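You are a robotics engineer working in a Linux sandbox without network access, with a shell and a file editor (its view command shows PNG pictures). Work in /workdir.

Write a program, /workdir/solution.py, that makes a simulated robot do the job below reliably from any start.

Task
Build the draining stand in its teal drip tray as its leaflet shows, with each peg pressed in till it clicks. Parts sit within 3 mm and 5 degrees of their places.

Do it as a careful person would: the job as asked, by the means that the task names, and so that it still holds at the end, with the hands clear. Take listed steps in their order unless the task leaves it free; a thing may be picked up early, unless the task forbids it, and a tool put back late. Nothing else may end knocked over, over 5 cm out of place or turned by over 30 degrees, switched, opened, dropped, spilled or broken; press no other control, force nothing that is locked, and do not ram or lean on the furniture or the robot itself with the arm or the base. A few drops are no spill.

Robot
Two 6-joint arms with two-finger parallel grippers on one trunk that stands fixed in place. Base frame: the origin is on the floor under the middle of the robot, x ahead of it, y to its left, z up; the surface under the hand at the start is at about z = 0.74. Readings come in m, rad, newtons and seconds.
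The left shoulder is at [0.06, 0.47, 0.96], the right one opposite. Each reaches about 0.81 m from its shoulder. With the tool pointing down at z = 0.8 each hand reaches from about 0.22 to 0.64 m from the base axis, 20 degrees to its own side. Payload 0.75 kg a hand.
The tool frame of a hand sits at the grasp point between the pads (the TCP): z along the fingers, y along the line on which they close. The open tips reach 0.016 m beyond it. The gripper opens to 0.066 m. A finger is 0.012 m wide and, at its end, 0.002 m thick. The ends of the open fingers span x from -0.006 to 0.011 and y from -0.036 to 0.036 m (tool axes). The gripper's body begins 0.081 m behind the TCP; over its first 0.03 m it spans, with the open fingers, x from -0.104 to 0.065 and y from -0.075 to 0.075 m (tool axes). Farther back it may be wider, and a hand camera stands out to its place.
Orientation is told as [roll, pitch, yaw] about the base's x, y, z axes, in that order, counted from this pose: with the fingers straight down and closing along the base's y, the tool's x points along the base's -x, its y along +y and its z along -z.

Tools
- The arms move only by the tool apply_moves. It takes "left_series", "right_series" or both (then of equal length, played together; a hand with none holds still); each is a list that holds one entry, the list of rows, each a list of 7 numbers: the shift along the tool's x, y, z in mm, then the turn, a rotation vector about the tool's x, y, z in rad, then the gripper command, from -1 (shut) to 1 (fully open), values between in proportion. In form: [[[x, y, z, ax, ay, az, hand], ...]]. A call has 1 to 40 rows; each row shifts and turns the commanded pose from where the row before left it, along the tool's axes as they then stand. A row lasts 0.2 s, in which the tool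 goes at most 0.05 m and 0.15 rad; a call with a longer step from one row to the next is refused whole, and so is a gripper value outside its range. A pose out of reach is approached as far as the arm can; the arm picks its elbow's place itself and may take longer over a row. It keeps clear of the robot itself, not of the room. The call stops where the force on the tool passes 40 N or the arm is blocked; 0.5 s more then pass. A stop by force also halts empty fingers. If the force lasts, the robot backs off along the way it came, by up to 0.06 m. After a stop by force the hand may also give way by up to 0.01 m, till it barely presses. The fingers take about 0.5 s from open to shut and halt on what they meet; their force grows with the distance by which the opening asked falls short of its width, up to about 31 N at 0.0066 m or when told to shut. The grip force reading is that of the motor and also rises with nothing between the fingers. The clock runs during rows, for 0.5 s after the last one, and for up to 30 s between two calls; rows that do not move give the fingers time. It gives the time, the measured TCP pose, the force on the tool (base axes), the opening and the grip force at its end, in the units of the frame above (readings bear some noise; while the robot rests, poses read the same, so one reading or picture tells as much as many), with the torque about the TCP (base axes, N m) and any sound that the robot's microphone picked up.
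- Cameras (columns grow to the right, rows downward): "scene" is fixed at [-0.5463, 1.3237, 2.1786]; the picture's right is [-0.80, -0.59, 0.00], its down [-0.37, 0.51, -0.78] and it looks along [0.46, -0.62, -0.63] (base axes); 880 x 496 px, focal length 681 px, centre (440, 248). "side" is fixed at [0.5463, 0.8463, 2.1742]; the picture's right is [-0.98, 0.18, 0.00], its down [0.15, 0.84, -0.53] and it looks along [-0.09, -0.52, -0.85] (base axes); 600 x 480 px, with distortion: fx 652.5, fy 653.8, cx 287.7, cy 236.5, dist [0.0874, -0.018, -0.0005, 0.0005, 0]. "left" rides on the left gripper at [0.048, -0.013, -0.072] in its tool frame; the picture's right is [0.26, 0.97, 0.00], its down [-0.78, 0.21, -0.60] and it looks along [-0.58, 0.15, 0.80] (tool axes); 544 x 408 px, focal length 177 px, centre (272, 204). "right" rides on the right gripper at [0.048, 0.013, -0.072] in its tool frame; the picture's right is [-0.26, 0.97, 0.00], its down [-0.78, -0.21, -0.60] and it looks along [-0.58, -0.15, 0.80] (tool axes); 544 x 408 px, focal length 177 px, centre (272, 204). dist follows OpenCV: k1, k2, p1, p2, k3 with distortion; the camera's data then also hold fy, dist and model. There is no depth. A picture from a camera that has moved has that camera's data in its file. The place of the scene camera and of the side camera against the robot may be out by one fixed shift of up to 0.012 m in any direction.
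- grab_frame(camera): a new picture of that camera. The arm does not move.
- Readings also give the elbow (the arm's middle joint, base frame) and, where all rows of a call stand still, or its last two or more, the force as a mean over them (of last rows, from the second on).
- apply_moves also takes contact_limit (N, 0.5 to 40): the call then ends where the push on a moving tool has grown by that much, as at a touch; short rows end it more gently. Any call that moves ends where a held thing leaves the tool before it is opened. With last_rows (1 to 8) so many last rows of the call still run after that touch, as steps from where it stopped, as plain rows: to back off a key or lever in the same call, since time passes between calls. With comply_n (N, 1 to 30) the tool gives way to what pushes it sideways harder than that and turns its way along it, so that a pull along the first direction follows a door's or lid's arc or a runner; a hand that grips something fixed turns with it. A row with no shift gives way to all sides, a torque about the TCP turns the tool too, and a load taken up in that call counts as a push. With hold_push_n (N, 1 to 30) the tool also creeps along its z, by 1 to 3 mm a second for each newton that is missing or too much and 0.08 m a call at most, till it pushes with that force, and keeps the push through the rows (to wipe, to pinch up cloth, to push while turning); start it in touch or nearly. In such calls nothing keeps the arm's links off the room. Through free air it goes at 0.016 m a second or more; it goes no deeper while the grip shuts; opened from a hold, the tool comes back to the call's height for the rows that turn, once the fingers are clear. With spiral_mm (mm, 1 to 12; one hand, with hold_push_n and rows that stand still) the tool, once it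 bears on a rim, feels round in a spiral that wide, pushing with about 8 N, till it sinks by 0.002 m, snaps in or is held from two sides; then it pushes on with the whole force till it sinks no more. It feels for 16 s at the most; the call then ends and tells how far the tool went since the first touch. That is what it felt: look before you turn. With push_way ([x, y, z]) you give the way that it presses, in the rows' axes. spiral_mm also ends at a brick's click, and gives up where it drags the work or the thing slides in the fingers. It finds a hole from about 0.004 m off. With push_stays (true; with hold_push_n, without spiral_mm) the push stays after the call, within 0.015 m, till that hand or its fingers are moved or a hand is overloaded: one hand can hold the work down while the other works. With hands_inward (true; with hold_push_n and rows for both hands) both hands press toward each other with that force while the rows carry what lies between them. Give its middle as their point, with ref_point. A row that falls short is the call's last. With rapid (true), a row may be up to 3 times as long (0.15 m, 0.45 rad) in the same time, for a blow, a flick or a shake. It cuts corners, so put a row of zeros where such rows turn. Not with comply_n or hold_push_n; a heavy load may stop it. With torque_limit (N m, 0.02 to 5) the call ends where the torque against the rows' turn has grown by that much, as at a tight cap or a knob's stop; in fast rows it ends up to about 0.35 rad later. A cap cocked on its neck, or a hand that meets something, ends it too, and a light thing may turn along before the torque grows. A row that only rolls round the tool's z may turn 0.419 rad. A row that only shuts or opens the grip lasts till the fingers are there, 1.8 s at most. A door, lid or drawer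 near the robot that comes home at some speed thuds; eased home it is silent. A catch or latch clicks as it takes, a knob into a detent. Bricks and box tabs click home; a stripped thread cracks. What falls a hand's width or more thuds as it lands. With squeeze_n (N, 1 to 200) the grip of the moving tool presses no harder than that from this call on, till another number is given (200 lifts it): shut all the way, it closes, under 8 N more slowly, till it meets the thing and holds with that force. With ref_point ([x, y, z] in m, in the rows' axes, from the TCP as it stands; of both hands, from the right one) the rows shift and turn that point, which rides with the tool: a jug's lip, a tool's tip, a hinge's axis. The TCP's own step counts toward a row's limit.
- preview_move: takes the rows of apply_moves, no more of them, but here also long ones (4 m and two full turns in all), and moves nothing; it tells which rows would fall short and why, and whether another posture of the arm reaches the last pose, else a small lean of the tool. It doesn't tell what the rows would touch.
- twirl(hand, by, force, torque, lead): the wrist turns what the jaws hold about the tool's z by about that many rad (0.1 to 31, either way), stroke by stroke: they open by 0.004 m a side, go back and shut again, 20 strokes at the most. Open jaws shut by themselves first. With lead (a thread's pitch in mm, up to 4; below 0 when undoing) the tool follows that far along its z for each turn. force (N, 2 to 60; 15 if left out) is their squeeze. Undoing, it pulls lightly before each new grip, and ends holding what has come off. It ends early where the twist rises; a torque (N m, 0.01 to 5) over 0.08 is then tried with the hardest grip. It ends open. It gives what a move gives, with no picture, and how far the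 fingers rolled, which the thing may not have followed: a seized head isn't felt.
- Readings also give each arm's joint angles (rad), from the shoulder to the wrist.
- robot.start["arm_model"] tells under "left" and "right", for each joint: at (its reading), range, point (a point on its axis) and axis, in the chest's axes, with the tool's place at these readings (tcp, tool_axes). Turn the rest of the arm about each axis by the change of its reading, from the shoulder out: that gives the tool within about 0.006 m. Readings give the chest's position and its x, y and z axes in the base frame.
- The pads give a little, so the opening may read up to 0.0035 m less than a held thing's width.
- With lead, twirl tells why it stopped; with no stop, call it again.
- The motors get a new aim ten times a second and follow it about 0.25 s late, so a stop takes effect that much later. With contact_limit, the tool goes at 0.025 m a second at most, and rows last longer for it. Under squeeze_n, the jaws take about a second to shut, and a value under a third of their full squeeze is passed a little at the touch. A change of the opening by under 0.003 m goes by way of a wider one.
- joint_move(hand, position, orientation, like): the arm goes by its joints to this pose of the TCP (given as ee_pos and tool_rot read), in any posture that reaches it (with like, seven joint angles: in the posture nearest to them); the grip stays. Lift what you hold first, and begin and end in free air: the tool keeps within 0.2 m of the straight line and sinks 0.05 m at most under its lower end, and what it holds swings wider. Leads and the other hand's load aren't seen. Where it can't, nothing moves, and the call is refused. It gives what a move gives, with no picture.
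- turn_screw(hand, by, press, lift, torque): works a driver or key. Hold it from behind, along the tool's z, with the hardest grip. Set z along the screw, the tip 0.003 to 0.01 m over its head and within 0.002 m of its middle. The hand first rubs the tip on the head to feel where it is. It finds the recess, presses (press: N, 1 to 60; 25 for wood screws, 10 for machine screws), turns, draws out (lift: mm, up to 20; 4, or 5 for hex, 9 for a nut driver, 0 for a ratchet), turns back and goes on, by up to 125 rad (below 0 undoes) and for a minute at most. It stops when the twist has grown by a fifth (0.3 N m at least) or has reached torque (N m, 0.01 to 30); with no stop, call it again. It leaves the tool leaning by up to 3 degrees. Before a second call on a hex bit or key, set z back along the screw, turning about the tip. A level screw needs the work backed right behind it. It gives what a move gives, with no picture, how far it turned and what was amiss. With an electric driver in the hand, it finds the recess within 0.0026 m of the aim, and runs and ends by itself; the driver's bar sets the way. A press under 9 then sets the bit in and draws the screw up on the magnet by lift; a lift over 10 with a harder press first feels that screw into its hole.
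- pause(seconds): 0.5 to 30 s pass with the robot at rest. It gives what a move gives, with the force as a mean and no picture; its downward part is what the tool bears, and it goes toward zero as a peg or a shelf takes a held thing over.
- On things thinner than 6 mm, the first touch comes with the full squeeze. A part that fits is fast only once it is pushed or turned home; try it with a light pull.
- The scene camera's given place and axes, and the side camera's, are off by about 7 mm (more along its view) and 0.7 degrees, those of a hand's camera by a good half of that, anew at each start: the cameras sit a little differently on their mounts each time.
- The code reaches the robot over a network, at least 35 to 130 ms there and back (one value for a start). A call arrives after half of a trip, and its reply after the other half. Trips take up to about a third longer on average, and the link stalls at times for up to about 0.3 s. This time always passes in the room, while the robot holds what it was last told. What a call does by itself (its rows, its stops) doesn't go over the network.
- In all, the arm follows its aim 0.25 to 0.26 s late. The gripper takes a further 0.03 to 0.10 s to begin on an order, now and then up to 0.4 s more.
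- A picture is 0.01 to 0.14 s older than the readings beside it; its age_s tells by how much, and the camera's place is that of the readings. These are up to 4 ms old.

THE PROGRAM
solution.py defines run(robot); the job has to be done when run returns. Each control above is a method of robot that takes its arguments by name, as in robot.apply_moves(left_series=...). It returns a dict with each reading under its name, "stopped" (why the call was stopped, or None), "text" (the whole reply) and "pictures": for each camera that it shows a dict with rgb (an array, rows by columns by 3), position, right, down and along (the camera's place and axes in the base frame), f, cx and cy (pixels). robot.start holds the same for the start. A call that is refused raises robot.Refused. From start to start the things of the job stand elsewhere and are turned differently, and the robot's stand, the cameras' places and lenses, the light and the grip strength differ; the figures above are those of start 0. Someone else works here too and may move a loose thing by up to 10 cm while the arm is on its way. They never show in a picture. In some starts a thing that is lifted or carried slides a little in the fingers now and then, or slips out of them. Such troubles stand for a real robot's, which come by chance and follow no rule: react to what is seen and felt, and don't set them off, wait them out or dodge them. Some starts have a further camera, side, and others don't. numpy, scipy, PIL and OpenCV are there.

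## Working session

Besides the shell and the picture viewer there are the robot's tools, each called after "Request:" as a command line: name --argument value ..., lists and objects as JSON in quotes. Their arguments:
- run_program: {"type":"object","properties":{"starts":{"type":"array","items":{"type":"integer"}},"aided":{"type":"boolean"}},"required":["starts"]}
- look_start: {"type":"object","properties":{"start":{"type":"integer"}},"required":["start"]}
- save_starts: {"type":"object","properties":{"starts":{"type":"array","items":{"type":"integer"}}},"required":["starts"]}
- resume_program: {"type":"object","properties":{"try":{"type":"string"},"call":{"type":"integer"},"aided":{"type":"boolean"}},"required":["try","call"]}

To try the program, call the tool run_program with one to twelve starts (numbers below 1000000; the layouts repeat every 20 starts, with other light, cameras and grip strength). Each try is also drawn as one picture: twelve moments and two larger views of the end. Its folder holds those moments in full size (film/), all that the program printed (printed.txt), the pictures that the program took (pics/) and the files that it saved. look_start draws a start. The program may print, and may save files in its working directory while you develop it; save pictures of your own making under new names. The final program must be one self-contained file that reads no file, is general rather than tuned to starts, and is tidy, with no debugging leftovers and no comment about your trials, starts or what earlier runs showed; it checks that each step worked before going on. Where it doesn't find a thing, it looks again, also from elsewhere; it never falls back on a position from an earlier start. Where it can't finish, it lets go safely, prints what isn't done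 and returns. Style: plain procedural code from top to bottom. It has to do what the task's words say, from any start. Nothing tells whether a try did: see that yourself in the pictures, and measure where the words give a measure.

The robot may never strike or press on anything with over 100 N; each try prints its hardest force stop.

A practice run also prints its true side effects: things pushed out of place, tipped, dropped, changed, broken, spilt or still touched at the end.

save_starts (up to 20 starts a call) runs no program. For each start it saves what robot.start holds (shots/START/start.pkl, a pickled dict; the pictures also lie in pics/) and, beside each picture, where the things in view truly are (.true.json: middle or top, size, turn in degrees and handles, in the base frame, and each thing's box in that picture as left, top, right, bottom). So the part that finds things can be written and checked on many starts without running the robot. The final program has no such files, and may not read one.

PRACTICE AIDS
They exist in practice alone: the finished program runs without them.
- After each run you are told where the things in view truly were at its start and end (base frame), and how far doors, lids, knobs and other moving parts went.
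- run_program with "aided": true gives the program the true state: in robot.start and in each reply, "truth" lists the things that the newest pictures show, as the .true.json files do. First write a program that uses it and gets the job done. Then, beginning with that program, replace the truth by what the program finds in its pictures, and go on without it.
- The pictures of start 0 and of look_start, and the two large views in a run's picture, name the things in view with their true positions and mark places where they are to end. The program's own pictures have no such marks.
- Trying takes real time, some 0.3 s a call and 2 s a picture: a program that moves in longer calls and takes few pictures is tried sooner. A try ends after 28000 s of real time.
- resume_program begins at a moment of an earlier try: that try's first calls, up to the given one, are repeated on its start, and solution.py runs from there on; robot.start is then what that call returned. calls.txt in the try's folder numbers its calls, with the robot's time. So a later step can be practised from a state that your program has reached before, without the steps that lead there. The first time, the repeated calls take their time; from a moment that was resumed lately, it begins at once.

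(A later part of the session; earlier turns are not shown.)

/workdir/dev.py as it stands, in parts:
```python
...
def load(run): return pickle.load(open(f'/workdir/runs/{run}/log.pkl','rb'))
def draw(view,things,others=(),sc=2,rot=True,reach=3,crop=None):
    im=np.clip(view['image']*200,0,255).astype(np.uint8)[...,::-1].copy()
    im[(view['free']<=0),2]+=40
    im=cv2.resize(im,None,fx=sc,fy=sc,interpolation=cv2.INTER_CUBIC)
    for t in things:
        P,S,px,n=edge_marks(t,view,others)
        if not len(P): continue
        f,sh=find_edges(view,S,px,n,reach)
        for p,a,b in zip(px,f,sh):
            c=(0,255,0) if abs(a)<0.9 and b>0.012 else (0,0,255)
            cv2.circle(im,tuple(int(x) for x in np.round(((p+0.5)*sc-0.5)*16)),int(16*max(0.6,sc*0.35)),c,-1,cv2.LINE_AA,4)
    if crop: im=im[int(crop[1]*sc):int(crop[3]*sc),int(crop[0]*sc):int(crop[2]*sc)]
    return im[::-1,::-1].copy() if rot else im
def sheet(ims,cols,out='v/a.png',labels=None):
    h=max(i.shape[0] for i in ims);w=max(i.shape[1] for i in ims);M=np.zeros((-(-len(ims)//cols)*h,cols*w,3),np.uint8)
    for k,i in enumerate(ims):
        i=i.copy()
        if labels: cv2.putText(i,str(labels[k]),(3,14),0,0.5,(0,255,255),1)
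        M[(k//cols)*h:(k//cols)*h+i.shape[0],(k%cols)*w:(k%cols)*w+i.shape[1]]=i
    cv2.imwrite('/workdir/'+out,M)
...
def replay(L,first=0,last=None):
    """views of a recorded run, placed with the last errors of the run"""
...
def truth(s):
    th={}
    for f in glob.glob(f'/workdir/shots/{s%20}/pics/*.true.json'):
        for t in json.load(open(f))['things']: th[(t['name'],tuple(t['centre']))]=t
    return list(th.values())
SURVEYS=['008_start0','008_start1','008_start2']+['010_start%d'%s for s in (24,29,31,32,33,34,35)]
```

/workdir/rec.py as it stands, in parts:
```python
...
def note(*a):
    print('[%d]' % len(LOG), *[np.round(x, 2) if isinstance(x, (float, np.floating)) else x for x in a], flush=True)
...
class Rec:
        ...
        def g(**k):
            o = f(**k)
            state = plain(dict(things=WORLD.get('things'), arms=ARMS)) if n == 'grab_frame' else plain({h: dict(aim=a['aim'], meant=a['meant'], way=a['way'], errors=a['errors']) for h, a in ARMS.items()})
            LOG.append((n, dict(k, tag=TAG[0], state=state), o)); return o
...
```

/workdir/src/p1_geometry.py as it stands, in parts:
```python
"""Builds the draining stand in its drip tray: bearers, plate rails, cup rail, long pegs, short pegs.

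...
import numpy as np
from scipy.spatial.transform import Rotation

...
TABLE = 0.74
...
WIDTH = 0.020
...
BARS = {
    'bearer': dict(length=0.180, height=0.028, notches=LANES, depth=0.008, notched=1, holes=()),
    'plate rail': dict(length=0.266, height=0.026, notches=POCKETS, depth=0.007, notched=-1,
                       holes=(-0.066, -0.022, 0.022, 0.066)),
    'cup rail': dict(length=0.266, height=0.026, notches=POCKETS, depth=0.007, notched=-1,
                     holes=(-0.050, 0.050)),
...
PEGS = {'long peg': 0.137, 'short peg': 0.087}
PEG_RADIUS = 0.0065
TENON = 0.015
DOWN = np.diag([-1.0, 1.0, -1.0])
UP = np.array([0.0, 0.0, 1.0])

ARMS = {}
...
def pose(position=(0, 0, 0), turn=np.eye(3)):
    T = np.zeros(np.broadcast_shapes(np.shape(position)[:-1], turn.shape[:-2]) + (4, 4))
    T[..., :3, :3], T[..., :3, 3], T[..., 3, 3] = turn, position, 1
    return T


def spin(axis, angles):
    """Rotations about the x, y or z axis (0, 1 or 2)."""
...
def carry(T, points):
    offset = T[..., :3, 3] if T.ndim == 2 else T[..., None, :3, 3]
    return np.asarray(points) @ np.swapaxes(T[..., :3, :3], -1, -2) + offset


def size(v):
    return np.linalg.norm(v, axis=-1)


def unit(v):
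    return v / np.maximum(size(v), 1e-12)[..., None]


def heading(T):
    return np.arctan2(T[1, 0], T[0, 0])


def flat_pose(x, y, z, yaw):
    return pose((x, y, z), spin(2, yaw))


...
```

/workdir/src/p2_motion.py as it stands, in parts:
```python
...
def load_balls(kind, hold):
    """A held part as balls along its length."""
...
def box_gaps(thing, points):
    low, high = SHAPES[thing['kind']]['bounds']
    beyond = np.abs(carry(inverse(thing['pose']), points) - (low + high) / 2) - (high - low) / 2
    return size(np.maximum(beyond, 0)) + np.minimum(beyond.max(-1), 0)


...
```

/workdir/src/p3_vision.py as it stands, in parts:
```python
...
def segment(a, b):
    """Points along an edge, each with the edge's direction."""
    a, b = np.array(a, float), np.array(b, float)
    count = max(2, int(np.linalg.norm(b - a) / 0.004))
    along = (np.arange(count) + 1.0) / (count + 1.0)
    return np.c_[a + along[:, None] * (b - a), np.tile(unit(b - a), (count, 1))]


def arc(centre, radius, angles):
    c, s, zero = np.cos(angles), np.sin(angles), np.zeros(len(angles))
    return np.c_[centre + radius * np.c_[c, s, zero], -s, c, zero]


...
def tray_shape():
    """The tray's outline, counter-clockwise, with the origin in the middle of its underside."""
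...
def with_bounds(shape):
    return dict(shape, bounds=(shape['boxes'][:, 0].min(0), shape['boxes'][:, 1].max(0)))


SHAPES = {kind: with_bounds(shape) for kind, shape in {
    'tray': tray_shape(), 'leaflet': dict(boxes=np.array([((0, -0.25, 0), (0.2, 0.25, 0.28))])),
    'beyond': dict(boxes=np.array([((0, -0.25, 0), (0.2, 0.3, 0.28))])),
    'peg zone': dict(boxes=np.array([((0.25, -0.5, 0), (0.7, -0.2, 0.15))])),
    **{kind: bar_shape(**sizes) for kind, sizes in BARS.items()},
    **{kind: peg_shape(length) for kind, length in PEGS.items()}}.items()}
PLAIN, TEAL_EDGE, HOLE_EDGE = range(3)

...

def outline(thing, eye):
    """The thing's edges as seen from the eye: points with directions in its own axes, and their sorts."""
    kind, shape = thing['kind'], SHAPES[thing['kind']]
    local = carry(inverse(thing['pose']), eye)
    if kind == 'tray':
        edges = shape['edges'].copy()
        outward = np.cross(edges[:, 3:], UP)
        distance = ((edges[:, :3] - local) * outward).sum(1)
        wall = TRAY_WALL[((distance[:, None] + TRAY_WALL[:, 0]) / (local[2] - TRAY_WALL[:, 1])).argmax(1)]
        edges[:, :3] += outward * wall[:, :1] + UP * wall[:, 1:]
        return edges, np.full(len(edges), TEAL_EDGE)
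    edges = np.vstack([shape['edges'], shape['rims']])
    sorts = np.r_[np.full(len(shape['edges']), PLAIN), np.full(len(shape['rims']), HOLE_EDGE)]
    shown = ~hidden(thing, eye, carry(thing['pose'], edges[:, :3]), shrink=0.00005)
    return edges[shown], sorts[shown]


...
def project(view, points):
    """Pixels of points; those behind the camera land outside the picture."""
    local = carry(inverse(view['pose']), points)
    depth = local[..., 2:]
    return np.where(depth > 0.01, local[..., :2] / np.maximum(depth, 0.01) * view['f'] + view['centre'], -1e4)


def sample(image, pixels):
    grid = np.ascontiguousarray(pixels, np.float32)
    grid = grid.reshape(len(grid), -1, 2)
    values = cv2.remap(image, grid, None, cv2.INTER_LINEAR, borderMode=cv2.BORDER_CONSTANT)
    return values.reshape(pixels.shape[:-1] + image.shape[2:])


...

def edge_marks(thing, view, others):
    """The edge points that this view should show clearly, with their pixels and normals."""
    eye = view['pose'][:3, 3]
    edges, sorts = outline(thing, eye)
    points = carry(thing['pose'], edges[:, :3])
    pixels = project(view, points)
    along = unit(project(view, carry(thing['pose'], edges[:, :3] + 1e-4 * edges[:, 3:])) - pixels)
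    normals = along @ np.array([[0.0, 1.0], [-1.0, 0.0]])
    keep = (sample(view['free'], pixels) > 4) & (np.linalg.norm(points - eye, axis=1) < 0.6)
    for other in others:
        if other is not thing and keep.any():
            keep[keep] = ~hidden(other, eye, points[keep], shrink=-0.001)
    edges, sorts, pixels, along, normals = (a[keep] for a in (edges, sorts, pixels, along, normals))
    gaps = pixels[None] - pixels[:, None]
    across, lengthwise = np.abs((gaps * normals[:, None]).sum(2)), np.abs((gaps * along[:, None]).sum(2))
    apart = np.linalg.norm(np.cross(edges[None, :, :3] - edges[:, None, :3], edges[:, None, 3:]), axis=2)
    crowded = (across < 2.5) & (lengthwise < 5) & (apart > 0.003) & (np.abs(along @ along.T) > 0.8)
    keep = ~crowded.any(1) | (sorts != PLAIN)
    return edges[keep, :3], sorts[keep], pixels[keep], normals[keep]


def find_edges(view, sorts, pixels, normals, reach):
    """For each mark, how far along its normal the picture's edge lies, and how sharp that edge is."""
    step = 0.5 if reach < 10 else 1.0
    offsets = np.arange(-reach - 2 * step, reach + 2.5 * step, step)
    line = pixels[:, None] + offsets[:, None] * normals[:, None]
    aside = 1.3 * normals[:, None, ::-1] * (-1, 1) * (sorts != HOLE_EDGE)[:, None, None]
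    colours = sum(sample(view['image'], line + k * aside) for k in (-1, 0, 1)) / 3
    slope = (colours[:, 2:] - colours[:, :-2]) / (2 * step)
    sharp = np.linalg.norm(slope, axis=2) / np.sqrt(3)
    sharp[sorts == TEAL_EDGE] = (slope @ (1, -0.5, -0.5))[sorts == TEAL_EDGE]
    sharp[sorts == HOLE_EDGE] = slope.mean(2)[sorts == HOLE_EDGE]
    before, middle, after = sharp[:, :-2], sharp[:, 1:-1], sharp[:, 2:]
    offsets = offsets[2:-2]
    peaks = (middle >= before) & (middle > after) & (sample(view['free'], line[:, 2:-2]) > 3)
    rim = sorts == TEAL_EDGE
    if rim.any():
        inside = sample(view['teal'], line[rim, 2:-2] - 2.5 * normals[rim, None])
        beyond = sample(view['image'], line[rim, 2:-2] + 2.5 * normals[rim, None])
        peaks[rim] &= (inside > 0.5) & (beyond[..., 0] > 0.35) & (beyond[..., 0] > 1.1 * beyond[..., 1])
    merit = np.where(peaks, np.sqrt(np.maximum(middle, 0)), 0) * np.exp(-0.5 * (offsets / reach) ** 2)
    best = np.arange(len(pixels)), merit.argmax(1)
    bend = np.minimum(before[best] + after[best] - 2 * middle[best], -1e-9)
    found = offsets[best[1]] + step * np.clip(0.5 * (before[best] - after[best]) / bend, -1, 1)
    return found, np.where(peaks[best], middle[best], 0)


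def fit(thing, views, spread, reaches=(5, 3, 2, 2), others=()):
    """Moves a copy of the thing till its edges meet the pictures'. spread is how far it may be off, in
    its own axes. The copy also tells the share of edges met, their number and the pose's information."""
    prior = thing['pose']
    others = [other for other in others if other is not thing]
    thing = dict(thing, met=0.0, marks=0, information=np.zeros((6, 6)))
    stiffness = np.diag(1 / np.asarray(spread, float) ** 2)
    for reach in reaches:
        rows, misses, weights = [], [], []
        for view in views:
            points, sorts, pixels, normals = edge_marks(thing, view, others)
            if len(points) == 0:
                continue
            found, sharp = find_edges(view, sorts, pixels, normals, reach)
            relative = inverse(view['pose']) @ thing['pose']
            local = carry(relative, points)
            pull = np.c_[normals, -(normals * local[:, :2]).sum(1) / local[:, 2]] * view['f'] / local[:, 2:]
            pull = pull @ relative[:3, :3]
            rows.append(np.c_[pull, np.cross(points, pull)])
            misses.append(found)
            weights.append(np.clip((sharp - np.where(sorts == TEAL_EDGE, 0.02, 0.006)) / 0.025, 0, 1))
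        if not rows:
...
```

View /workdir/v/a.png

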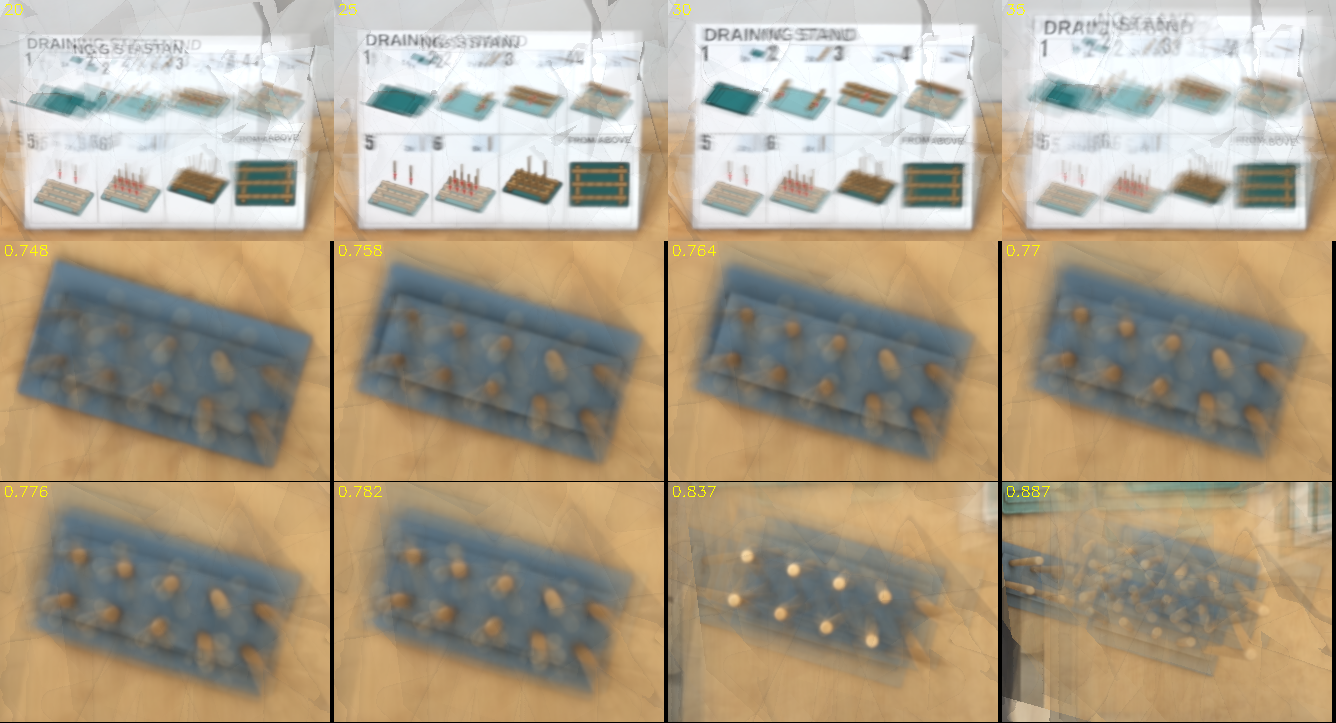

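```bash
cd /workdir; python3 - <<'EOF'
s=open('/workdir/src/p3_vision.py').read()
s=s.replace("int(np.linalg.norm(b - a) / 0.004))","int(size(b - a) / 0.005))")
s=s.replace("""    'tray': tray_shape(), 'leaflet': dict(boxes=np.array([((0, -0.25, 0), (0.2, 0.25, 0.28))])),
    'beyond': dict(boxes=np.array([((0, -0.25, 0), (0.2, 0.3, 0.28))])),
    'peg zone': dict(boxes=np.array([((0.25, -0.5, 0), (0.7, -0.2, 0.15))])),
""","""    'tray': tray_shape(),
    'leaflet': dict(boxes=np.array([((0, -0.215, -0.02), (0.15, 0.215, 0.305))])),
    'holder': dict(boxes=np.array([((-0.122, -0.048, 0), (0.122, 0.048, 0.028))])),
    'unseen back': dict(boxes=np.array([((0, -0.25, 0), (0.2, 0.3, 0.28))])),
    'unseen side': dict(boxes=np.array([((0.25, -0.5, 0), (0.7, -0.2, 0.15))])),
""")
s=s.replace("""    edges = np.vstack([shape['edges'], shape['rims']])
""","""    if kind in PEGS:
        edges = peg_outline(PEGS[kind], local)
        return edges, np.full(len(edges), PLAIN)
    edges = np.vstack([shape['edges'], shape['rims']])
""")
s=s.replace('''def outline(thing, eye):''','''def peg_outline(length, eye):
    """The flanks and rims of a peg that are seen from the eye, given in the peg's axes."""
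    facing, edges = np.arctan2(eye[1], eye[0]), []
    for radius, low, high in ((PEG_RADIUS, TENON, length), (TENON_RADIUS, 0.004, TENON * (eye[2] < TENON) + 0.008 * (eye[2] >= TENON))):
        graze = np.arccos(min(radius / size(eye[:2]), 1))
        for x, y, _ in arc((0, 0, 0), radius, facing + np.array([graze, -graze]))[:, :3]:
            edges.append(segment((x, y, low), (x, y, high)))
    round_about = facing + np.arange(-5.5, 6) * np.pi / 6
    edges.append(arc((0, 0, length), PEG_RADIUS, round_about if eye[2] > length + 0.01 else round_about[4:8]))
    edges.append(arc((0, 0, TENON), PEG_RADIUS, round_about[4:8]))
    return np.vstack(edges)


def outline(thing, eye):''')
s=s.replace("""    pixels = project(view, points)
    along = unit(project(view, carry(thing['pose'], edges[:, :3] + 1e-4 * edges[:, 3:])) - pixels)
    normals = along @ np.array([[0.0, 1.0], [-1.0, 0.0]])
    keep = (sample(view['free'], pixels) > 4) & (np.linalg.norm(points - eye, axis=1) < 0.6)
""","""    pixels, normals = edge_pixels(thing, view, edges)
    keep = (sample(view['free'], pixels) > 4) & (size(points - eye) < 0.6)
""")
a=s.index("    edges, sorts, pixels, along, normals = ");b=s.index("def find_edges")
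s=s[:a]+'''    edges, sorts, pixels, normals = (a[keep] for a in (edges, sorts, pixels, normals))
    i, j = cKDTree(pixels).query_pairs(5.5, output_type='ndarray').T
    crowded = ((np.abs(((pixels[i] - pixels[j]) * normals[i]).sum(1)) < 2.5)
               & (size(np.cross(edges[i, :3] - edges[j, :3], edges[i, 3:])) > 0.003)
               & (np.abs((normals[i] * normals[j]).sum(1)) > 0.8))
    keep = ~np.isin(np.arange(len(edges)), np.r_[i[crowded], j[crowded]]) | (sorts != PLAIN)
    return edges[keep], sorts[keep]


'''+s[b:]
s=s.replace('''def edge_marks(thing, view, others):
    """The edge points that this view should show clearly, with their pixels and normals."""''','''def edge_pixels(thing, view, edges):
    """Where edge points lie in the picture, and the edges' normals there."""
    pixels = project(view, carry(thing['pose'], edges[:, :3]))
    along = unit(project(view, carry(thing['pose'], edges[:, :3] + 1e-4 * edges[:, 3:])) - pixels)
    return pixels, along[:, ::-1] * (-1, 1)


def edge_marks(thing, view, others):
    """The edge points that this view should show clearly, and their sorts."""''')
s=s.replace("""            points, sorts, pixels, normals = edge_marks(thing, view, others)
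            if len(points) == 0:
                continue
""","""            edges, sorts = edge_marks(thing, view, others)
            if len(edges) == 0:
                continue
            points, (pixels, normals) = edges[:, :3], edge_pixels(thing, view, edges)
""")
s=s.replace("""        if other is not thing and keep.any():
""","""        if keep.any() and in_between(other, eye, thing):
""")
s=s.replace('''def peg_outline(''','''def middle(thing):
    return carry(thing['pose'], np.mean(SHAPES[thing['kind']]['bounds'], 0))


def in_between(other, eye, thing):
    """Whether the other thing may hide some of the thing from the eye."""
    rays = [middle(each) - eye for each in (other, thing)]
    spans = [SHAPES[each['kind']]['radius'] / size(ray) for each, ray in zip((other, thing), rays)]
    return max(spans) > 0.7 or size(unit(rays[0]) - unit(rays[1])) < 1.2 * sum(spans)


def peg_outline(''')
s=s.replace("""    return dict(shape, bounds=(shape['boxes'][:, 0].min(0), shape['boxes'][:, 1].max(0)))
""","""    low, high = shape['boxes'][:, 0].min(0), shape['boxes'][:, 1].max(0)
    return dict(shape, bounds=(low, high), radius=size(high - low) / 2)
""")
open('/workdir/src/p3_vision.py','w').write(s)
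s=open('/workdir/src/p1_geometry.py').read()
s=s.replace("from scipy.spatial.transform","from scipy.spatial import cKDTree\nfrom scipy.spatial.transform").replace("TENON = 0.015\n","TENON = 0.015\nTENON_RADIUS = 0.004\nPEG_FOOT = TABLE + 0.010\n")
open('/workdir/src/p1_geometry.py','w').write(s)
s=open('/workdir/dev.py').read()
s=s.replace("""        P,S,px,n=edge_marks(t,view,others)
        if not len(P): continue
""","""        P,S=edge_marks(t,view,[o for o in others if o is not t])
        if not len(P): continue
        px,n=edge_pixels(t,view,P)
""")
open('/workdir/dev.py','w').write(s)
EOF
cat > src/p5_parts.py <<'EOF'


# ---------------------------------------------------------------- finding parts

CELL = 0.002
PLAN = np.moveaxis(np.mgrid[0.12:0.86:CELL, -0.56:0.66:CELL].T, 0, 0)
LYING = (0.012, 0.008, 0.008, 0.2, 0.08, 0.05)
STANDING = (0.006, 0.006, 0.003, 0.01, 0.01, 0.001)


def plan_view(views, height, layer=lambda view: view['image']):
    """A layer of the pictures as seen from above at one height, blended, with the weight of each cell."""
    points = np.dstack([PLAN, np.full(PLAN.shape[:2], height)]).astype(np.float32)
    total, weights = 0, 0
    for view in views:
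        pixels, rays = project(view, points), view['pose'][:3, 3].astype(np.float32) - points
        weight = (sample(view['free'], pixels) > 2) * rays[..., 2] ** 2 * 0.01 / (rays ** 2).sum(2) ** 2.5
        total, weights = total + np.atleast_3d(sample(layer(view), pixels)) * weight[..., None], weights + weight
    return (total / (weights[..., None] + 1e-6)).astype(np.float32), weights


def search_plan(image, yaws, rate):
    """For each cell, the best rating over all headings, and that heading. rate is handed a function
    that gives the image's means over a box at (u, v) of some length and width, in the turned axes."""
    rows, columns = image.shape[:2]
    best, best_yaw = np.full((rows, columns), -np.inf), np.zeros((rows, columns))
    for yaw in yaws:
        c, s = abs(np.cos(yaw)), abs(np.sin(yaw))
        extent = (int(columns * c + rows * s), int(columns * s + rows * c))
        warp = cv2.getRotationMatrix2D((columns / 2, rows / 2), np.degrees(yaw), 1)
        warp[:, 2] += (np.array(extent) - (columns, rows)) / 2
        turned = cv2.warpAffine(image, warp, extent, borderMode=cv2.BORDER_REPLICATE)

        def mean(u, v, length, width):
            box = tuple(2 * int(side / CELL / 2) + 1 for side in (length, width))
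            return np.roll(cv2.blur(turned, box), (-round(v / CELL), -round(u / CELL)), (0, 1))

        rating = cv2.warpAffine(rate(mean), warp, (columns, rows), flags=cv2.INTER_LINEAR | cv2.WARP_INVERSE_MAP)
        best_yaw[rating > best] = yaw
        best = np.maximum(best, rating)
    return best, best_yaw


def peaks(rating, yaws, least, length, width, count):
    """The best cells as (rating, x, y, heading), each ruling out a strip around itself."""
    rating, found = rating.copy(), []
    while len(found) < count and rating.max() > least:
        cell = np.unravel_index(rating.argmax(), rating.shape)
        found.append((rating[cell], *PLAN[cell], yaws[cell]))
        local = np.abs((PLAN - PLAN[cell]) @ spin(2, yaws[cell])[:2, :2])
        rating[(local[..., 0] < length / 2) & (local[..., 1] < width / 2)] = -np.inf
    return found


def find_leaflet(views):
    """The leaflet, by the line where its white foot meets the table; or None."""
    image, _ = plan_view(views, TABLE + 0.002)
    white = np.clip(4 * (image.min(2) / (image.max(2) + 0.15) - 0.42), 0, 1) * (image.min(2) > 0.35)

    def rate(mean):
        beside = mean(0.012, 0.235, 0.014, 0.03) + mean(0.012, -0.235, 0.014, 0.03)
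        return mean(0.009, 0, 0.012, 0.41) - mean(-0.009, 0, 0.012, 0.41) - 0.15 * beside

    rating, yaws = search_plan(white.astype(np.float32), np.radians(np.arange(-50, 51)), rate)
    rating[(PLAN[..., 0] < 0.4) | (np.abs(PLAN[..., 1]) > 0.4)] = 0
    for rated, x, y, yaw in peaks(rating, yaws, 0.35, 1, 1, 1):
        return dict(kind='leaflet', pose=flat_pose(x, y, TABLE, yaw) @ pose(turn=spin(1, 0.46)), met=rated)
    return None


def best_views(thing, views, count):
    points = carry(thing['pose'], np.linspace(*SHAPES[thing['kind']]['bounds'], 7))
    worth = [np.mean((sample(view['free'], project(view, points)) > 4) / size(points - view['pose'][:3, 3]) ** 2)
             for view in views]
    return [views[i] for i in np.argsort(worth)[::-1][:count] if worth[i] > 0]


def overlaps(thing, others):
    points = carry(thing['pose'], load_balls(thing['kind'], np.eye(4))[:, :3])
    return any((box_gaps(other, points) < 0.001).sum() > 3 for other in others if other['kind'] != 'tray')


def choose(guesses, wanted, others, least):
    """The guesses that fit best, of the kinds wanted and not where something else is."""
    wanted, chosen = list(wanted), []
    for guess in sorted(guesses, key=lambda guess: -guess['met']):
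        if guess['met'] > least and not overlaps(guess, others + chosen) and guess['kind'] in wanted:
            wanted.remove(guess['kind'])
            chosen.append(guess)
    return chosen


def find_standing_pegs(views, wanted, others):
    """Pegs in the holder show as spots that no picture sees blue."""
    def blue(view):
        return (view['image'][..., 2] > 0.95 * view['image'][..., 0]).astype(np.float32) * (1 - view['teal'])

    share = (plan_view(views, PEG_FOOT + 0.022, blue)[0] + plan_view(views, PEG_FOOT + 0.032, blue)[0])[..., 0] / 2
    around = np.min([np.roll(cv2.blur(share, (5, 5)), shift, (0, 1))
                     for shift in ((9, 0), (-9, 0), (0, 9), (0, -9))], 0)
    rating = 0.5 * around + 0.5 * cv2.blur(share, (19, 19)) - 2.5 * cv2.blur(share, (3, 3))
    guesses = []
    for _, x, y, _ in peaks(rating, np.zeros(rating.shape), 0.1, 0.04, 0.04, 14):
        for kind in PEGS:
            guess = dict(kind=kind, pose=pose((x, y, PEG_FOOT)), sunk=True)
            guesses.append(fit(guess, best_views(guess, views, 10), STANDING, (4, 2, 2), others))
    note('pegs', [(g['kind'][0], round(g['met'], 2)) for g in guesses])
    return choose(guesses, wanted, others, 0.5)


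def resting_poses(kind, x, y, top, yaw):
    """The ways in which a part may lie with the middle of its upper side there."""
    if kind in PEGS:
        return [flat_pose(x, y, top - PEG_RADIUS, yaw + turn) @ pose(turn=spin(1, np.pi / 2))
                @ pose((0, 0, -(PEGS[kind] + TENON) / 2)) for turn in (0, np.pi)]
    return [flat_pose(x, y, top - (WIDTH if roll % 2 else BARS[kind]['height']) / 2, yaw)
            @ pose(turn=spin(0, roll * np.pi / 2)) for roll in range(4)]


def find_lying(views, wanted, others):
    """Parts that lie about show from above as bright strips with darker borders."""
    lengths = {kind: PEGS[kind] - TENON if kind in PEGS else BARS[kind]['length'] for kind in wanted}
    tops = (0.020, 0.027, 0.035) if all(kind in BARS for kind in wanted) else (0.012, 0.020, 0.028, 0.036, 0.05)
    images = [(top, *plan_view(views, TABLE + top)) for top in tops]
    guesses = []
    for length in set(lengths.values()):
        kinds = [kind for kind in lengths if lengths[kind] == length]
        width, border = (0.008, 0.010) if kinds[0] in PEGS else (0.016, 0.016)

        def rate(mean):
            halves = [(u, mean(u, 0, length / 2 - 0.004, width)) for u in (-length / 4, length / 4)]
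            sides = sum(np.tanh(5 * (inside - mean(u, v, length / 2, 0.004)))
                        for u, inside in halves for v in (-border, border))
            ends = sum(np.tanh(5 * (mean(u - 0.006 * np.sign(u), 0, 0.004, width)
                                    - mean(u + 0.006 * np.sign(u), 0, 0.004, width))) for u in (-length / 2, length / 2))
            return (sides + 0.7 * ends) / 5.4

        spots = []
        for top, image, weights in images:
            red, _, blue = np.moveaxis(image, 2, 0)
            rating, yaws = search_plan(np.log(red + 0.05), np.radians(np.arange(0, 180, 2)), rate)
            rating[(cv2.blur(red - 1.15 * blue, (3, 3)) < 0.05) | (weights < 0.02)] = 0
            spots += [(*spot, top) for spot in peaks(rating, yaws, 0.3, length, 0.024, 12)]
        taken = []
        for rated, x, y, yaw, top in sorted(spots, reverse=True):
            ways = [dict(kind=kind, pose=T) for kind in kinds for T in resting_poses(kind, x, y, TABLE + top, yaw)]
            if len(taken) < 8 and not overlaps(ways[0], others + taken):
                taken.append(ways[0])
                near = best_views(ways[0], views, 6)
                spread = np.array(LYING)[[2, 1, 0, 5, 4, 3] if kinds[0] in PEGS else slice(None)]
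                ways = [fit(way, near, spread, (6, 4, 2, 2), others) for way in ways]
                guesses += ways
                note(kinds, np.round([rated, x, y, top, np.degrees(yaw)], 3).tolist(), [round(w['met'], 2) for w in ways])
    return choose(guesses, wanted, others, 0.6)
EOF
sed -i 's/^PLAN = .*/PLAN = np.mgrid[0.12:0.86:CELL, -0.56:0.66:CELL].T/' src/p5_parts.py
python3 - <<'EOF'
s=open('/workdir/src/p3_vision.py').read()
s=s.replace("""        edges = peg_outline(PEGS[kind], local)
""","""        edges = peg_outline(PEGS[kind], local)
        edges = edges[edges[:, 2] > 0.02 * thing.get('sunk', 0)]
""")
open('/workdir/src/p3_vision.py','w').write(s)
EOF
echo "def note(*a): print(*a)" >> dev.py
cat > t11.py <<'EOF'
from dev import *
import dev
if len(sys.argv)!=2: dev.note=lambda *a:0
for run in sys.argv[1:] or SURVEYS:
    V=replay(load(run));T=truth(int(run.split('start')[1]));t0=time.time()
    tray=V[-1]['state']['things'][0]
    lf=find_leaflet(V);t1=time.time()
    pegs=find_standing_pegs(V,['long peg']*2+['short peg']*8,[]);t2=time.time()
    bars=find_lying(V,['bearer']*2+['plate rail']*2+['cup rail'],[lf]);t3=time.time()
    print(run,'leaflet',lf['pose'][:2,3],np.round([np.degrees(heading(lf['pose'])),lf['met']],2),np.round([t1-t0,t2-t1,t3-t2],1))
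    out=[]
    for p in bars+pegs:
        t=min(T,key=lambda t:size(middle(p)-t['centre']));e=(middle(p)-t['centre'])*1000
        ok=p['kind'] in t['name'] and size(e)<10
        if p['kind'] in BARS: print('   ',p['kind'],ok,e.round(1),'met %.2f'%p['met'],'tilt %.0f'%np.degrees(np.arccos(p['pose'][2,2])),t['tilt'])
        else: out.append('%s%.2f%s'%(p['kind'][0],p['met'],'' if ok else '!!'))
    print('   ',len(bars),len(pegs),*out)
    pickle.dump(dict(tray=tray,leaflet=lf,pegs=pegs,bars=bars),open(f'v/w_{run}.pkl','wb'))
EOF
python3 t11.py 008_start1
```

```text
pegs [('l', 0.58), ('s', 0.88), ('l', 0.59), ('s', 0.86), ('l', 0.51), ('s', 0.83), ('l', 0.61), ('s', 0.88), ('l', 0.52), ('s', 0.82), ('l', 0.55), ('s', 0.86), ('l', 0.86), ('s', 0.82), ('l', 0.59), ('s', 0.89), ('l', 0.52), ('s', 0.88), ('l', 0.89), ('s', 0.83), ('l', 0.1), ('s', 0.02), ('l', 0.03), ('s', 0.03), ('l', 0.32), ('s', 0.39), ('l', 0.25), ('s', 0.31)]
['bearer'] [0.999, 0.438, 0.242, 0.035, 4.0] [0.86, 0.57, 0.71, 0.59]
['bearer'] [0.991, 0.476, 0.346, 0.035, 6.0] [0.5, 0.7, 0.87, 0.6]
['bearer'] [0.967, 0.442, 0.244, 0.02, 0.0] [0.86, 0.41, 0.71, 0.55]
['bearer'] [0.941, 0.476, 0.346, 0.02, 0.0] [0.47, 0.37, 0.84, 0.44]
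['bearer'] [0.89, 0.48, 0.296, 0.035, 0.0] [0.58, 0.39, 0.85, 0.56]
['bearer'] [0.865, 0.478, 0.294, 0.02, 0.0] [0.3, 0.33, 0.86, 0.3]
['bearer'] [0.769, 0.468, 0.45, 0.02, 14.0] [0.38, 0.5, 0.52, 0.57]
['bearer'] [0.718, 0.556, -0.024, 0.027, 84.0] [0.89, 0.61, 0.73, 0.52]
['plate rail', 'cup rail'] [0.996, 0.432, 0.342, 0.035, 4.0] [0.68, 0.53, 0.73, 0.49, 0.92, 0.56, 0.73, 0.57]
['plate rail', 'cup rail'] [0.994, 0.436, 0.292, 0.035, 4.0] [0.97, 0.55, 0.8, 0.53, 0.85, 0.56, 0.8, 0.58]
['plate rail', 'cup rail'] [0.972, 0.434, 0.292, 0.02, 2.0] [0.97, 0.29, 0.32, 0.37, 0.3, 0.33, 0.32, 0.36]
['plate rail', 'cup rail'] [0.972, 0.432, 0.344, 0.02, 2.0] [0.68, 0.35, 0.74, 0.6, 0.93, 0.43, 0.74, 0.43]
['plate rail', 'cup rail'] [0.849, 0.396, 0.238, 0.035, 4.0] [0.34, 0.32, 0.48, 0.33, 0.43, 0.37, 0.48, 0.36]
['plate rail', 'cup rail'] [0.83, 0.466, 0.452, 0.02, 14.0] [0.42, 0.68, 0.53, 0.9, 0.48, 0.74, 0.53, 0.91]
['plate rail', 'cup rail'] [0.802, 0.402, 0.242, 0.02, 2.0] [0.21, 0.27, 0.35, 0.29, 0.29, 0.31, 0.35, 0.3]
['plate rail', 'cup rail'] [0.721, 0.466, 0.45, 0.035, 14.0] [0.39, 0.67, 0.48, 0.9, 0.44, 0.73, 0.48, 0.91]
008_start1 leaflet [0.61 0.  ] [-1.    0.81] [ 2.8  4.1 25.9]
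    plate rail True [ 3.5 -3.5  1.1] met 0.97 tilt 0 0
    cup rail True [ 2.8 -3.5  1.2] met 0.93 tilt 0 0
    plate rail True [ 4.1 -3.7  1.2] met 0.90 tilt 89 90
    bearer True [ 1.8 -4.7  0. ] met 0.89 tilt 1 0
    bearer True [ 2.9 -3.2  0.2] met 0.86 tilt 0 0
    5 10 s0.89 l0.89 s0.88 s0.88 s0.88 s0.86 l0.86 s0.86 s0.83 s0.82
```

```bash
cd /workdir; python3 - <<'EOF'
s=open('/workdir/src/p5_parts.py').read()
s=s.replace("key=lambda guess: -guess['met']):","key=lambda guess: (0.5 - guess['met']) * SHAPES[guess['kind']]['radius']):")
a=s.index("        spots = []\n")
s=s[:a]+'''        ratings, yaws = np.swapaxes([search_plan(np.log(image[..., 0] + 0.05), HALF_TURN, rate)
                                     for image in images], 0, 1)
        ratings *= wooden
        level = ratings.argmax(0)
        tried = 0
        for rated, x, y, yaw in peaks(ratings.max(0), np.take_along_axis(yaws, level[None], 0)[0], 0.3, 1.2 * length, 0.03, 30):
            top = TABLE + tops[level.flat[size(PLAN - (x, y)).argmin()]]
            ways = [dict(kind=kind, pose=T) for kind in kinds for T in resting_poses(kind, x, y, top, yaw)]
            if tried < 8 and not overlaps(ways[0], others + [guess for guess in guesses if guess['met'] > 0.8]):
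                near = best_views(ways[0], views, 6)
                guesses += [fit(way, near, spread_of(way, LYING), (6, 4, 2, 2), others) for way in ways]
                tried += 1
                note(kinds, np.round([rated, x, y, top, np.degrees(yaw)], 3).tolist(), [round(w['met'], 2) for w in guesses[-len(ways):]])
    return choose(guesses, wanted, others, 0.6)
'''
s=s.replace("""    images = [(top, *plan_view(views, TABLE + top)) for top in tops]
    guesses = []
    for length in set(lengths.values()):""","""    images = np.array([plan_view(views, TABLE + top) for top in tops])
    wooden = np.array([cv2.blur(image[..., 0] - 1.15 * image[..., 2], (3, 3)) > 0.05 for image in images])
    guesses = []
    for length in sorted(set(lengths.values()), reverse=True):""")
s=s.replace("blended, with the weight of each cell.","blended.").replace("(total / (weights[..., None] + 1e-6)).astype(np.float32), weights","(total / (weights[..., None] + 1e-3)).astype(np.float32)")
s=s.replace("image, _ = plan_view","image = plan_view").replace("blue)[0]","blue)")
s=s.replace("def resting_poses(",'''def spread_of(thing, spread):
    """A spread given along and across a part's length, put in the order of its own axes."""
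    return np.array(spread)[[2, 1, 0, 5, 4, 3]] if thing['kind'] in PEGS else np.array(spread)


def resting_poses(''')
s=s.replace("LYING = (","HALF_TURN = np.radians(np.arange(0, 180, 2))\nLYING = (")
open('/workdir/src/p5_parts.py','w').write(s)
EOF
(python3 t11.py 008_start0 008_start1 008_start2 010_start24 010_start29 > v/o1.txt &  python3 t11.py 010_start31 010_start32 010_start33 010_start34 010_start35 > v/o2.txt; wait); cat v/o1.txt v/o2.txt
```

```text
008_start0 leaflet [ 0.66 -0.04] [0.   0.95] [ 2.9  4.1 31.3]
    plate rail True [ 5.1 -4.3  0. ] met 0.94 tilt 0 0
    cup rail True [ 3.9 -3.7  0.3] met 0.90 tilt 0 0
    plate rail True [ 4.3 -4.2  0.7] met 0.86 tilt 3 0
    bearer True [ 1.8 -4.4  0.9] met 0.87 tilt 1 0
    bearer True [ 2.7 -4.5 -0.1] met 0.84 tilt 0 0
    5 10 l0.91 l0.89 s0.94 s0.93 s0.93 s0.92 s0.91 s0.88 s0.85 s0.83
008_start1 leaflet [0.61 0.  ] [-1.    0.81] [ 3.8  4.7 29.6]
    plate rail True [ 3.5 -3.5  1.1] met 0.97 tilt 0 0
    cup rail True [ 2.8 -3.5  1.2] met 0.92 tilt 0 0
    plate rail True [ 4.1 -3.7  1.2] met 0.90 tilt 89 90
    bearer True [ 1.8 -4.7  0. ] met 0.89 tilt 1 0
    bearer True [ 2.9 -3.3  0.2] met 0.86 tilt 0 0
    5 10 l0.89 l0.86 s0.89 s0.88 s0.88 s0.88 s0.86 s0.86 s0.83 s0.82
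008_start2 leaflet [0.65 0.07] [-1.   0.9] [ 3.1  4.4 27. ]
    plate rail True [ 0.9 -0.9  0.7] met 0.96 tilt 0 0
    cup rail True [ 0.9 -0.2  0.5] met 0.94 tilt 0 0
    plate rail True [ 0.9 -0.3  0.8] met 0.93 tilt 9 9
    bearer True [ 1.2 -0.7 -0.3] met 0.93 tilt 0 0
    bearer True [ 1.4  0.1 -0.2] met 0.88 tilt 1 0
    5 10 l0.86 l0.86 s0.93 s0.92 s0.91 s0.90 s0.86 s0.85 s0.79 s0.74
010_start24 leaflet [ 0.64 -0.14] [-2.    0.96] [ 2.7  4.  27.2]
    cup rail True [-1.3  1.   0.6] met 0.92 tilt 1 0
    plate rail True [-1.3  1.   0.3] met 0.91 tilt 1 0
    plate rail True [-1.2  1.3  0.5] met 0.88 tilt 2 2
    bearer True [-1.2  0.8 -1. ] met 0.92 tilt 1 0
    bearer True [-1.4  1.2  0.2] met 0.84 tilt 0 0
    5 10 l0.89 l0.85 s0.93 s0.90 s0.89 s0.88 s0.85 s0.83 s0.81 s0.74
010_start29 leaflet [ 0.66 -0.06] [3.   0.93] [ 2.7  4.3 27. ]
    cup rail True [-0.5 -1.9  0.9] met 0.90 tilt 1 0
    plate rail True [-1.1 -2.3  1.4] met 0.88 tilt 0 0
    plate rail True [ 1.4 -1.6  0.7] met 0.86 tilt 1 0
    bearer True [-1.2 -1.6 -0.1] met 0.83 tilt 1 0
    bearer True [-1.5 -2.1  1. ] met 0.82 tilt 90 90
    5 10 l0.92 l0.89 s0.96 s0.95 s0.94 s0.90 s0.89 s0.86 s0.86 s0.83
010_start31 leaflet [0.61 0.01] [-2.    0.95] [ 4.3  5.4 34.1]
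    cup rail True [ 3.2 -4.4 -0.4] met 0.97 tilt 0 0
    plate rail True [ 4.5 -3.3  1.5] met 0.92 tilt 1 0
    plate rail True [ 5.6 -5.2  1.3] met 0.86 tilt 1 0
    bearer True [ 3.5 -3.1  0.4] met 0.93 tilt 1 0
    bearer True [ 3.7 -3.3 -0.1] met 0.90 tilt 0 0
    5 10 l0.93 l0.87 s0.91 s0.90 s0.89 s0.89 s0.88 s0.88 s0.84 s0.80
010_start32 leaflet [0.71 0.03] [3.   0.81] [ 3.   4.  29.7]
    cup rail True [-2.7  3.3  0.8] met 0.96 tilt 0 0
    plate rail True [-2.9  3.6  0.6] met 0.96 tilt 0 0
    plate rail True [-3.4  3.2  0.7] met 0.93 tilt 1 0
    bearer True [-2.   3.7  0.1] met 0.95 tilt 0 0
    bearer True [-1.5  2.2 -0.7] met 0.93 tilt 1 0
    5 10 l0.89 l0.81 s0.91 s0.91 s0.89 s0.87 s0.86 s0.84 s0.82 s0.75
010_start33 leaflet [0.7  0.02] [1.   0.95] [ 2.7  4.3 26.5]
    plate rail True [-0.7  4.3  0.5] met 0.96 tilt 0 0
    cup rail True [-0.7  3.6  0.7] met 0.95 tilt 0 0
    plate rail True [-1.9  4.2  0.3] met 0.94 tilt 10 10
    bearer True [-0.7  3.9 -0.2] met 0.97 tilt 1 0
    bearer True [ 0.2  4.9 -0.3] met 0.95 tilt 0 0
    5 10 l0.86 l0.86 s0.95 s0.94 s0.94 s0.92 s0.91 s0.91 s0.90 s0.88
010_start34 leaflet [ 0.67 -0.11] [-4.    0.96] [ 2.7  4.  27.2]
    cup rail True [7.2 3.4 1.3] met 0.92 tilt 1 0
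    plate rail True [8.  3.7 1.7] met 0.85 tilt 1 0
    plate rail True [7.2 3.8 2. ] met 0.79 tilt 4 3
    bearer True [7.3 3.9 0.7] met 0.89 tilt 0 0
    bearer True [ 8.1  3.5 -0.2] met 0.75 tilt 8 8
    5 10 l0.89!! l0.81!! s0.90!! s0.87!! s0.83!! s0.80!! s0.80!! s0.78!! s0.72!! s0.72!!
010_start35 leaflet [0.62 0.04] [0.   0.97] [ 2.6  3.8 27.8]
    cup rail True [-1.6  4.8  0.8] met 0.96 tilt 1 0
    plate rail True [-1.3  5.1  0.3] met 0.88 tilt 1 0
    bearer True [-0.6  3.9 -0.7] met 0.82 tilt 0 0
    bearer True [0.6 3.8 0.5] met 0.77 tilt 3 3
    4 10 l0.90 l0.85 s0.92 s0.91 s0.91 s0.90 s0.89 s0.89 s0.86 s0.83
```

```bash
cd /workdir; python3 t11.py 010_start35 | grep -v pegs; cat > t9.py <<'EOF'
from dev import *
V=replay(load(sys.argv[1]))
sheet([np.clip(plan_view(V,TABLE+h)*220,0,255).astype(np.uint8)[::-1,:,::-1] for h in (0.02,0.027,0.035)],3)
EOF
python3 t9.py 010_start35
```

```text
['plate rail', 'cup rail'] [0.994, 0.454, 0.246, 0.775, 0.0] [0.88, 0.59, 0.67, 0.6, 0.78, 0.62, 0.67, 0.66]
['plate rail', 'cup rail'] [0.991, 0.454, 0.296, 0.775, 0.0] [0.78, 0.63, 0.81, 0.57, 0.96, 0.63, 0.81, 0.65]
['plate rail', 'cup rail'] [0.873, 0.386, 0.19, 0.775, 176.0] [0.39, 0.36, 0.49, 0.4, 0.46, 0.37, 0.49, 0.38]
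['plate rail', 'cup rail'] [0.84, 0.364, 0.378, 0.767, 32.0] [0.54, 0.48, 0.58, 0.39, 0.61, 0.48, 0.58, 0.44]
['plate rail', 'cup rail'] [0.754, 0.466, 0.106, 0.76, 0.0] [0.26, 0.34, 0.32, 0.31, 0.28, 0.35, 0.32, 0.33]
['plate rail', 'cup rail'] [0.657, 0.288, 0.016, 0.767, 78.0] [0.32, 0.35, 0.48, 0.34, 0.38, 0.36, 0.48, 0.33]
['plate rail', 'cup rail'] [0.641, 0.622, 0.58, 0.775, 2.0] [0.44, 0.4, 0.54, 0.51, 0.49, 0.48, 0.54, 0.51]
['plate rail', 'cup rail'] [0.63, 0.184, 0.152, 0.76, 90.0] [0.3, 0.36, 0.47, 0.44, 0.51, 0.35, 0.47, 0.44]
['bearer'] [0.977, 0.39, 0.192, 0.775, 178.0] [0.82, 0.44, 0.73, 0.37]
['bearer'] [0.885, 0.298, 0.062, 0.775, 78.0] [0.77, 0.45, 0.63, 0.4]
['bearer'] [0.856, 0.656, 0.59, 0.76, 0.0] [0.49, 0.4, 0.51, 0.6]
['bearer'] [0.831, 0.398, 0.4, 0.767, 32.0] [0.5, 0.53, 0.71, 0.49]
['bearer'] [0.704, 0.188, 0.07, 0.767, 90.0] [0.39, 0.42, 0.49, 0.32]
['bearer'] [0.696, 0.328, 0.128, 0.76, 152.0] [0.24, 0.23, 0.24, 0.22]
['bearer'] [0.681, 0.418, 0.104, 0.76, 4.0] [0.27, 0.3, 0.3, 0.29]
['bearer'] [0.664, 0.488, 0.46, 0.767, 34.0] [0.39, 0.45, 0.62, 0.47]
010_start35 leaflet [0.62 0.04] [0.   0.97] [ 2.9  3.6 24.3]
    cup rail True [-1.6  4.8  0.8] met 0.96 tilt 1 0
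    plate rail True [-1.3  5.1  0.3] met 0.88 tilt 1 0
    bearer True [-0.6  3.9 -0.7] met 0.82 tilt 0 0
    bearer True [0.6 3.8 0.5] met 0.77 tilt 3 3
    4 10 l0.90 l0.85 s0.92 s0.91 s0.91 s0.90 s0.89 s0.89 s0.86 s0.83
```

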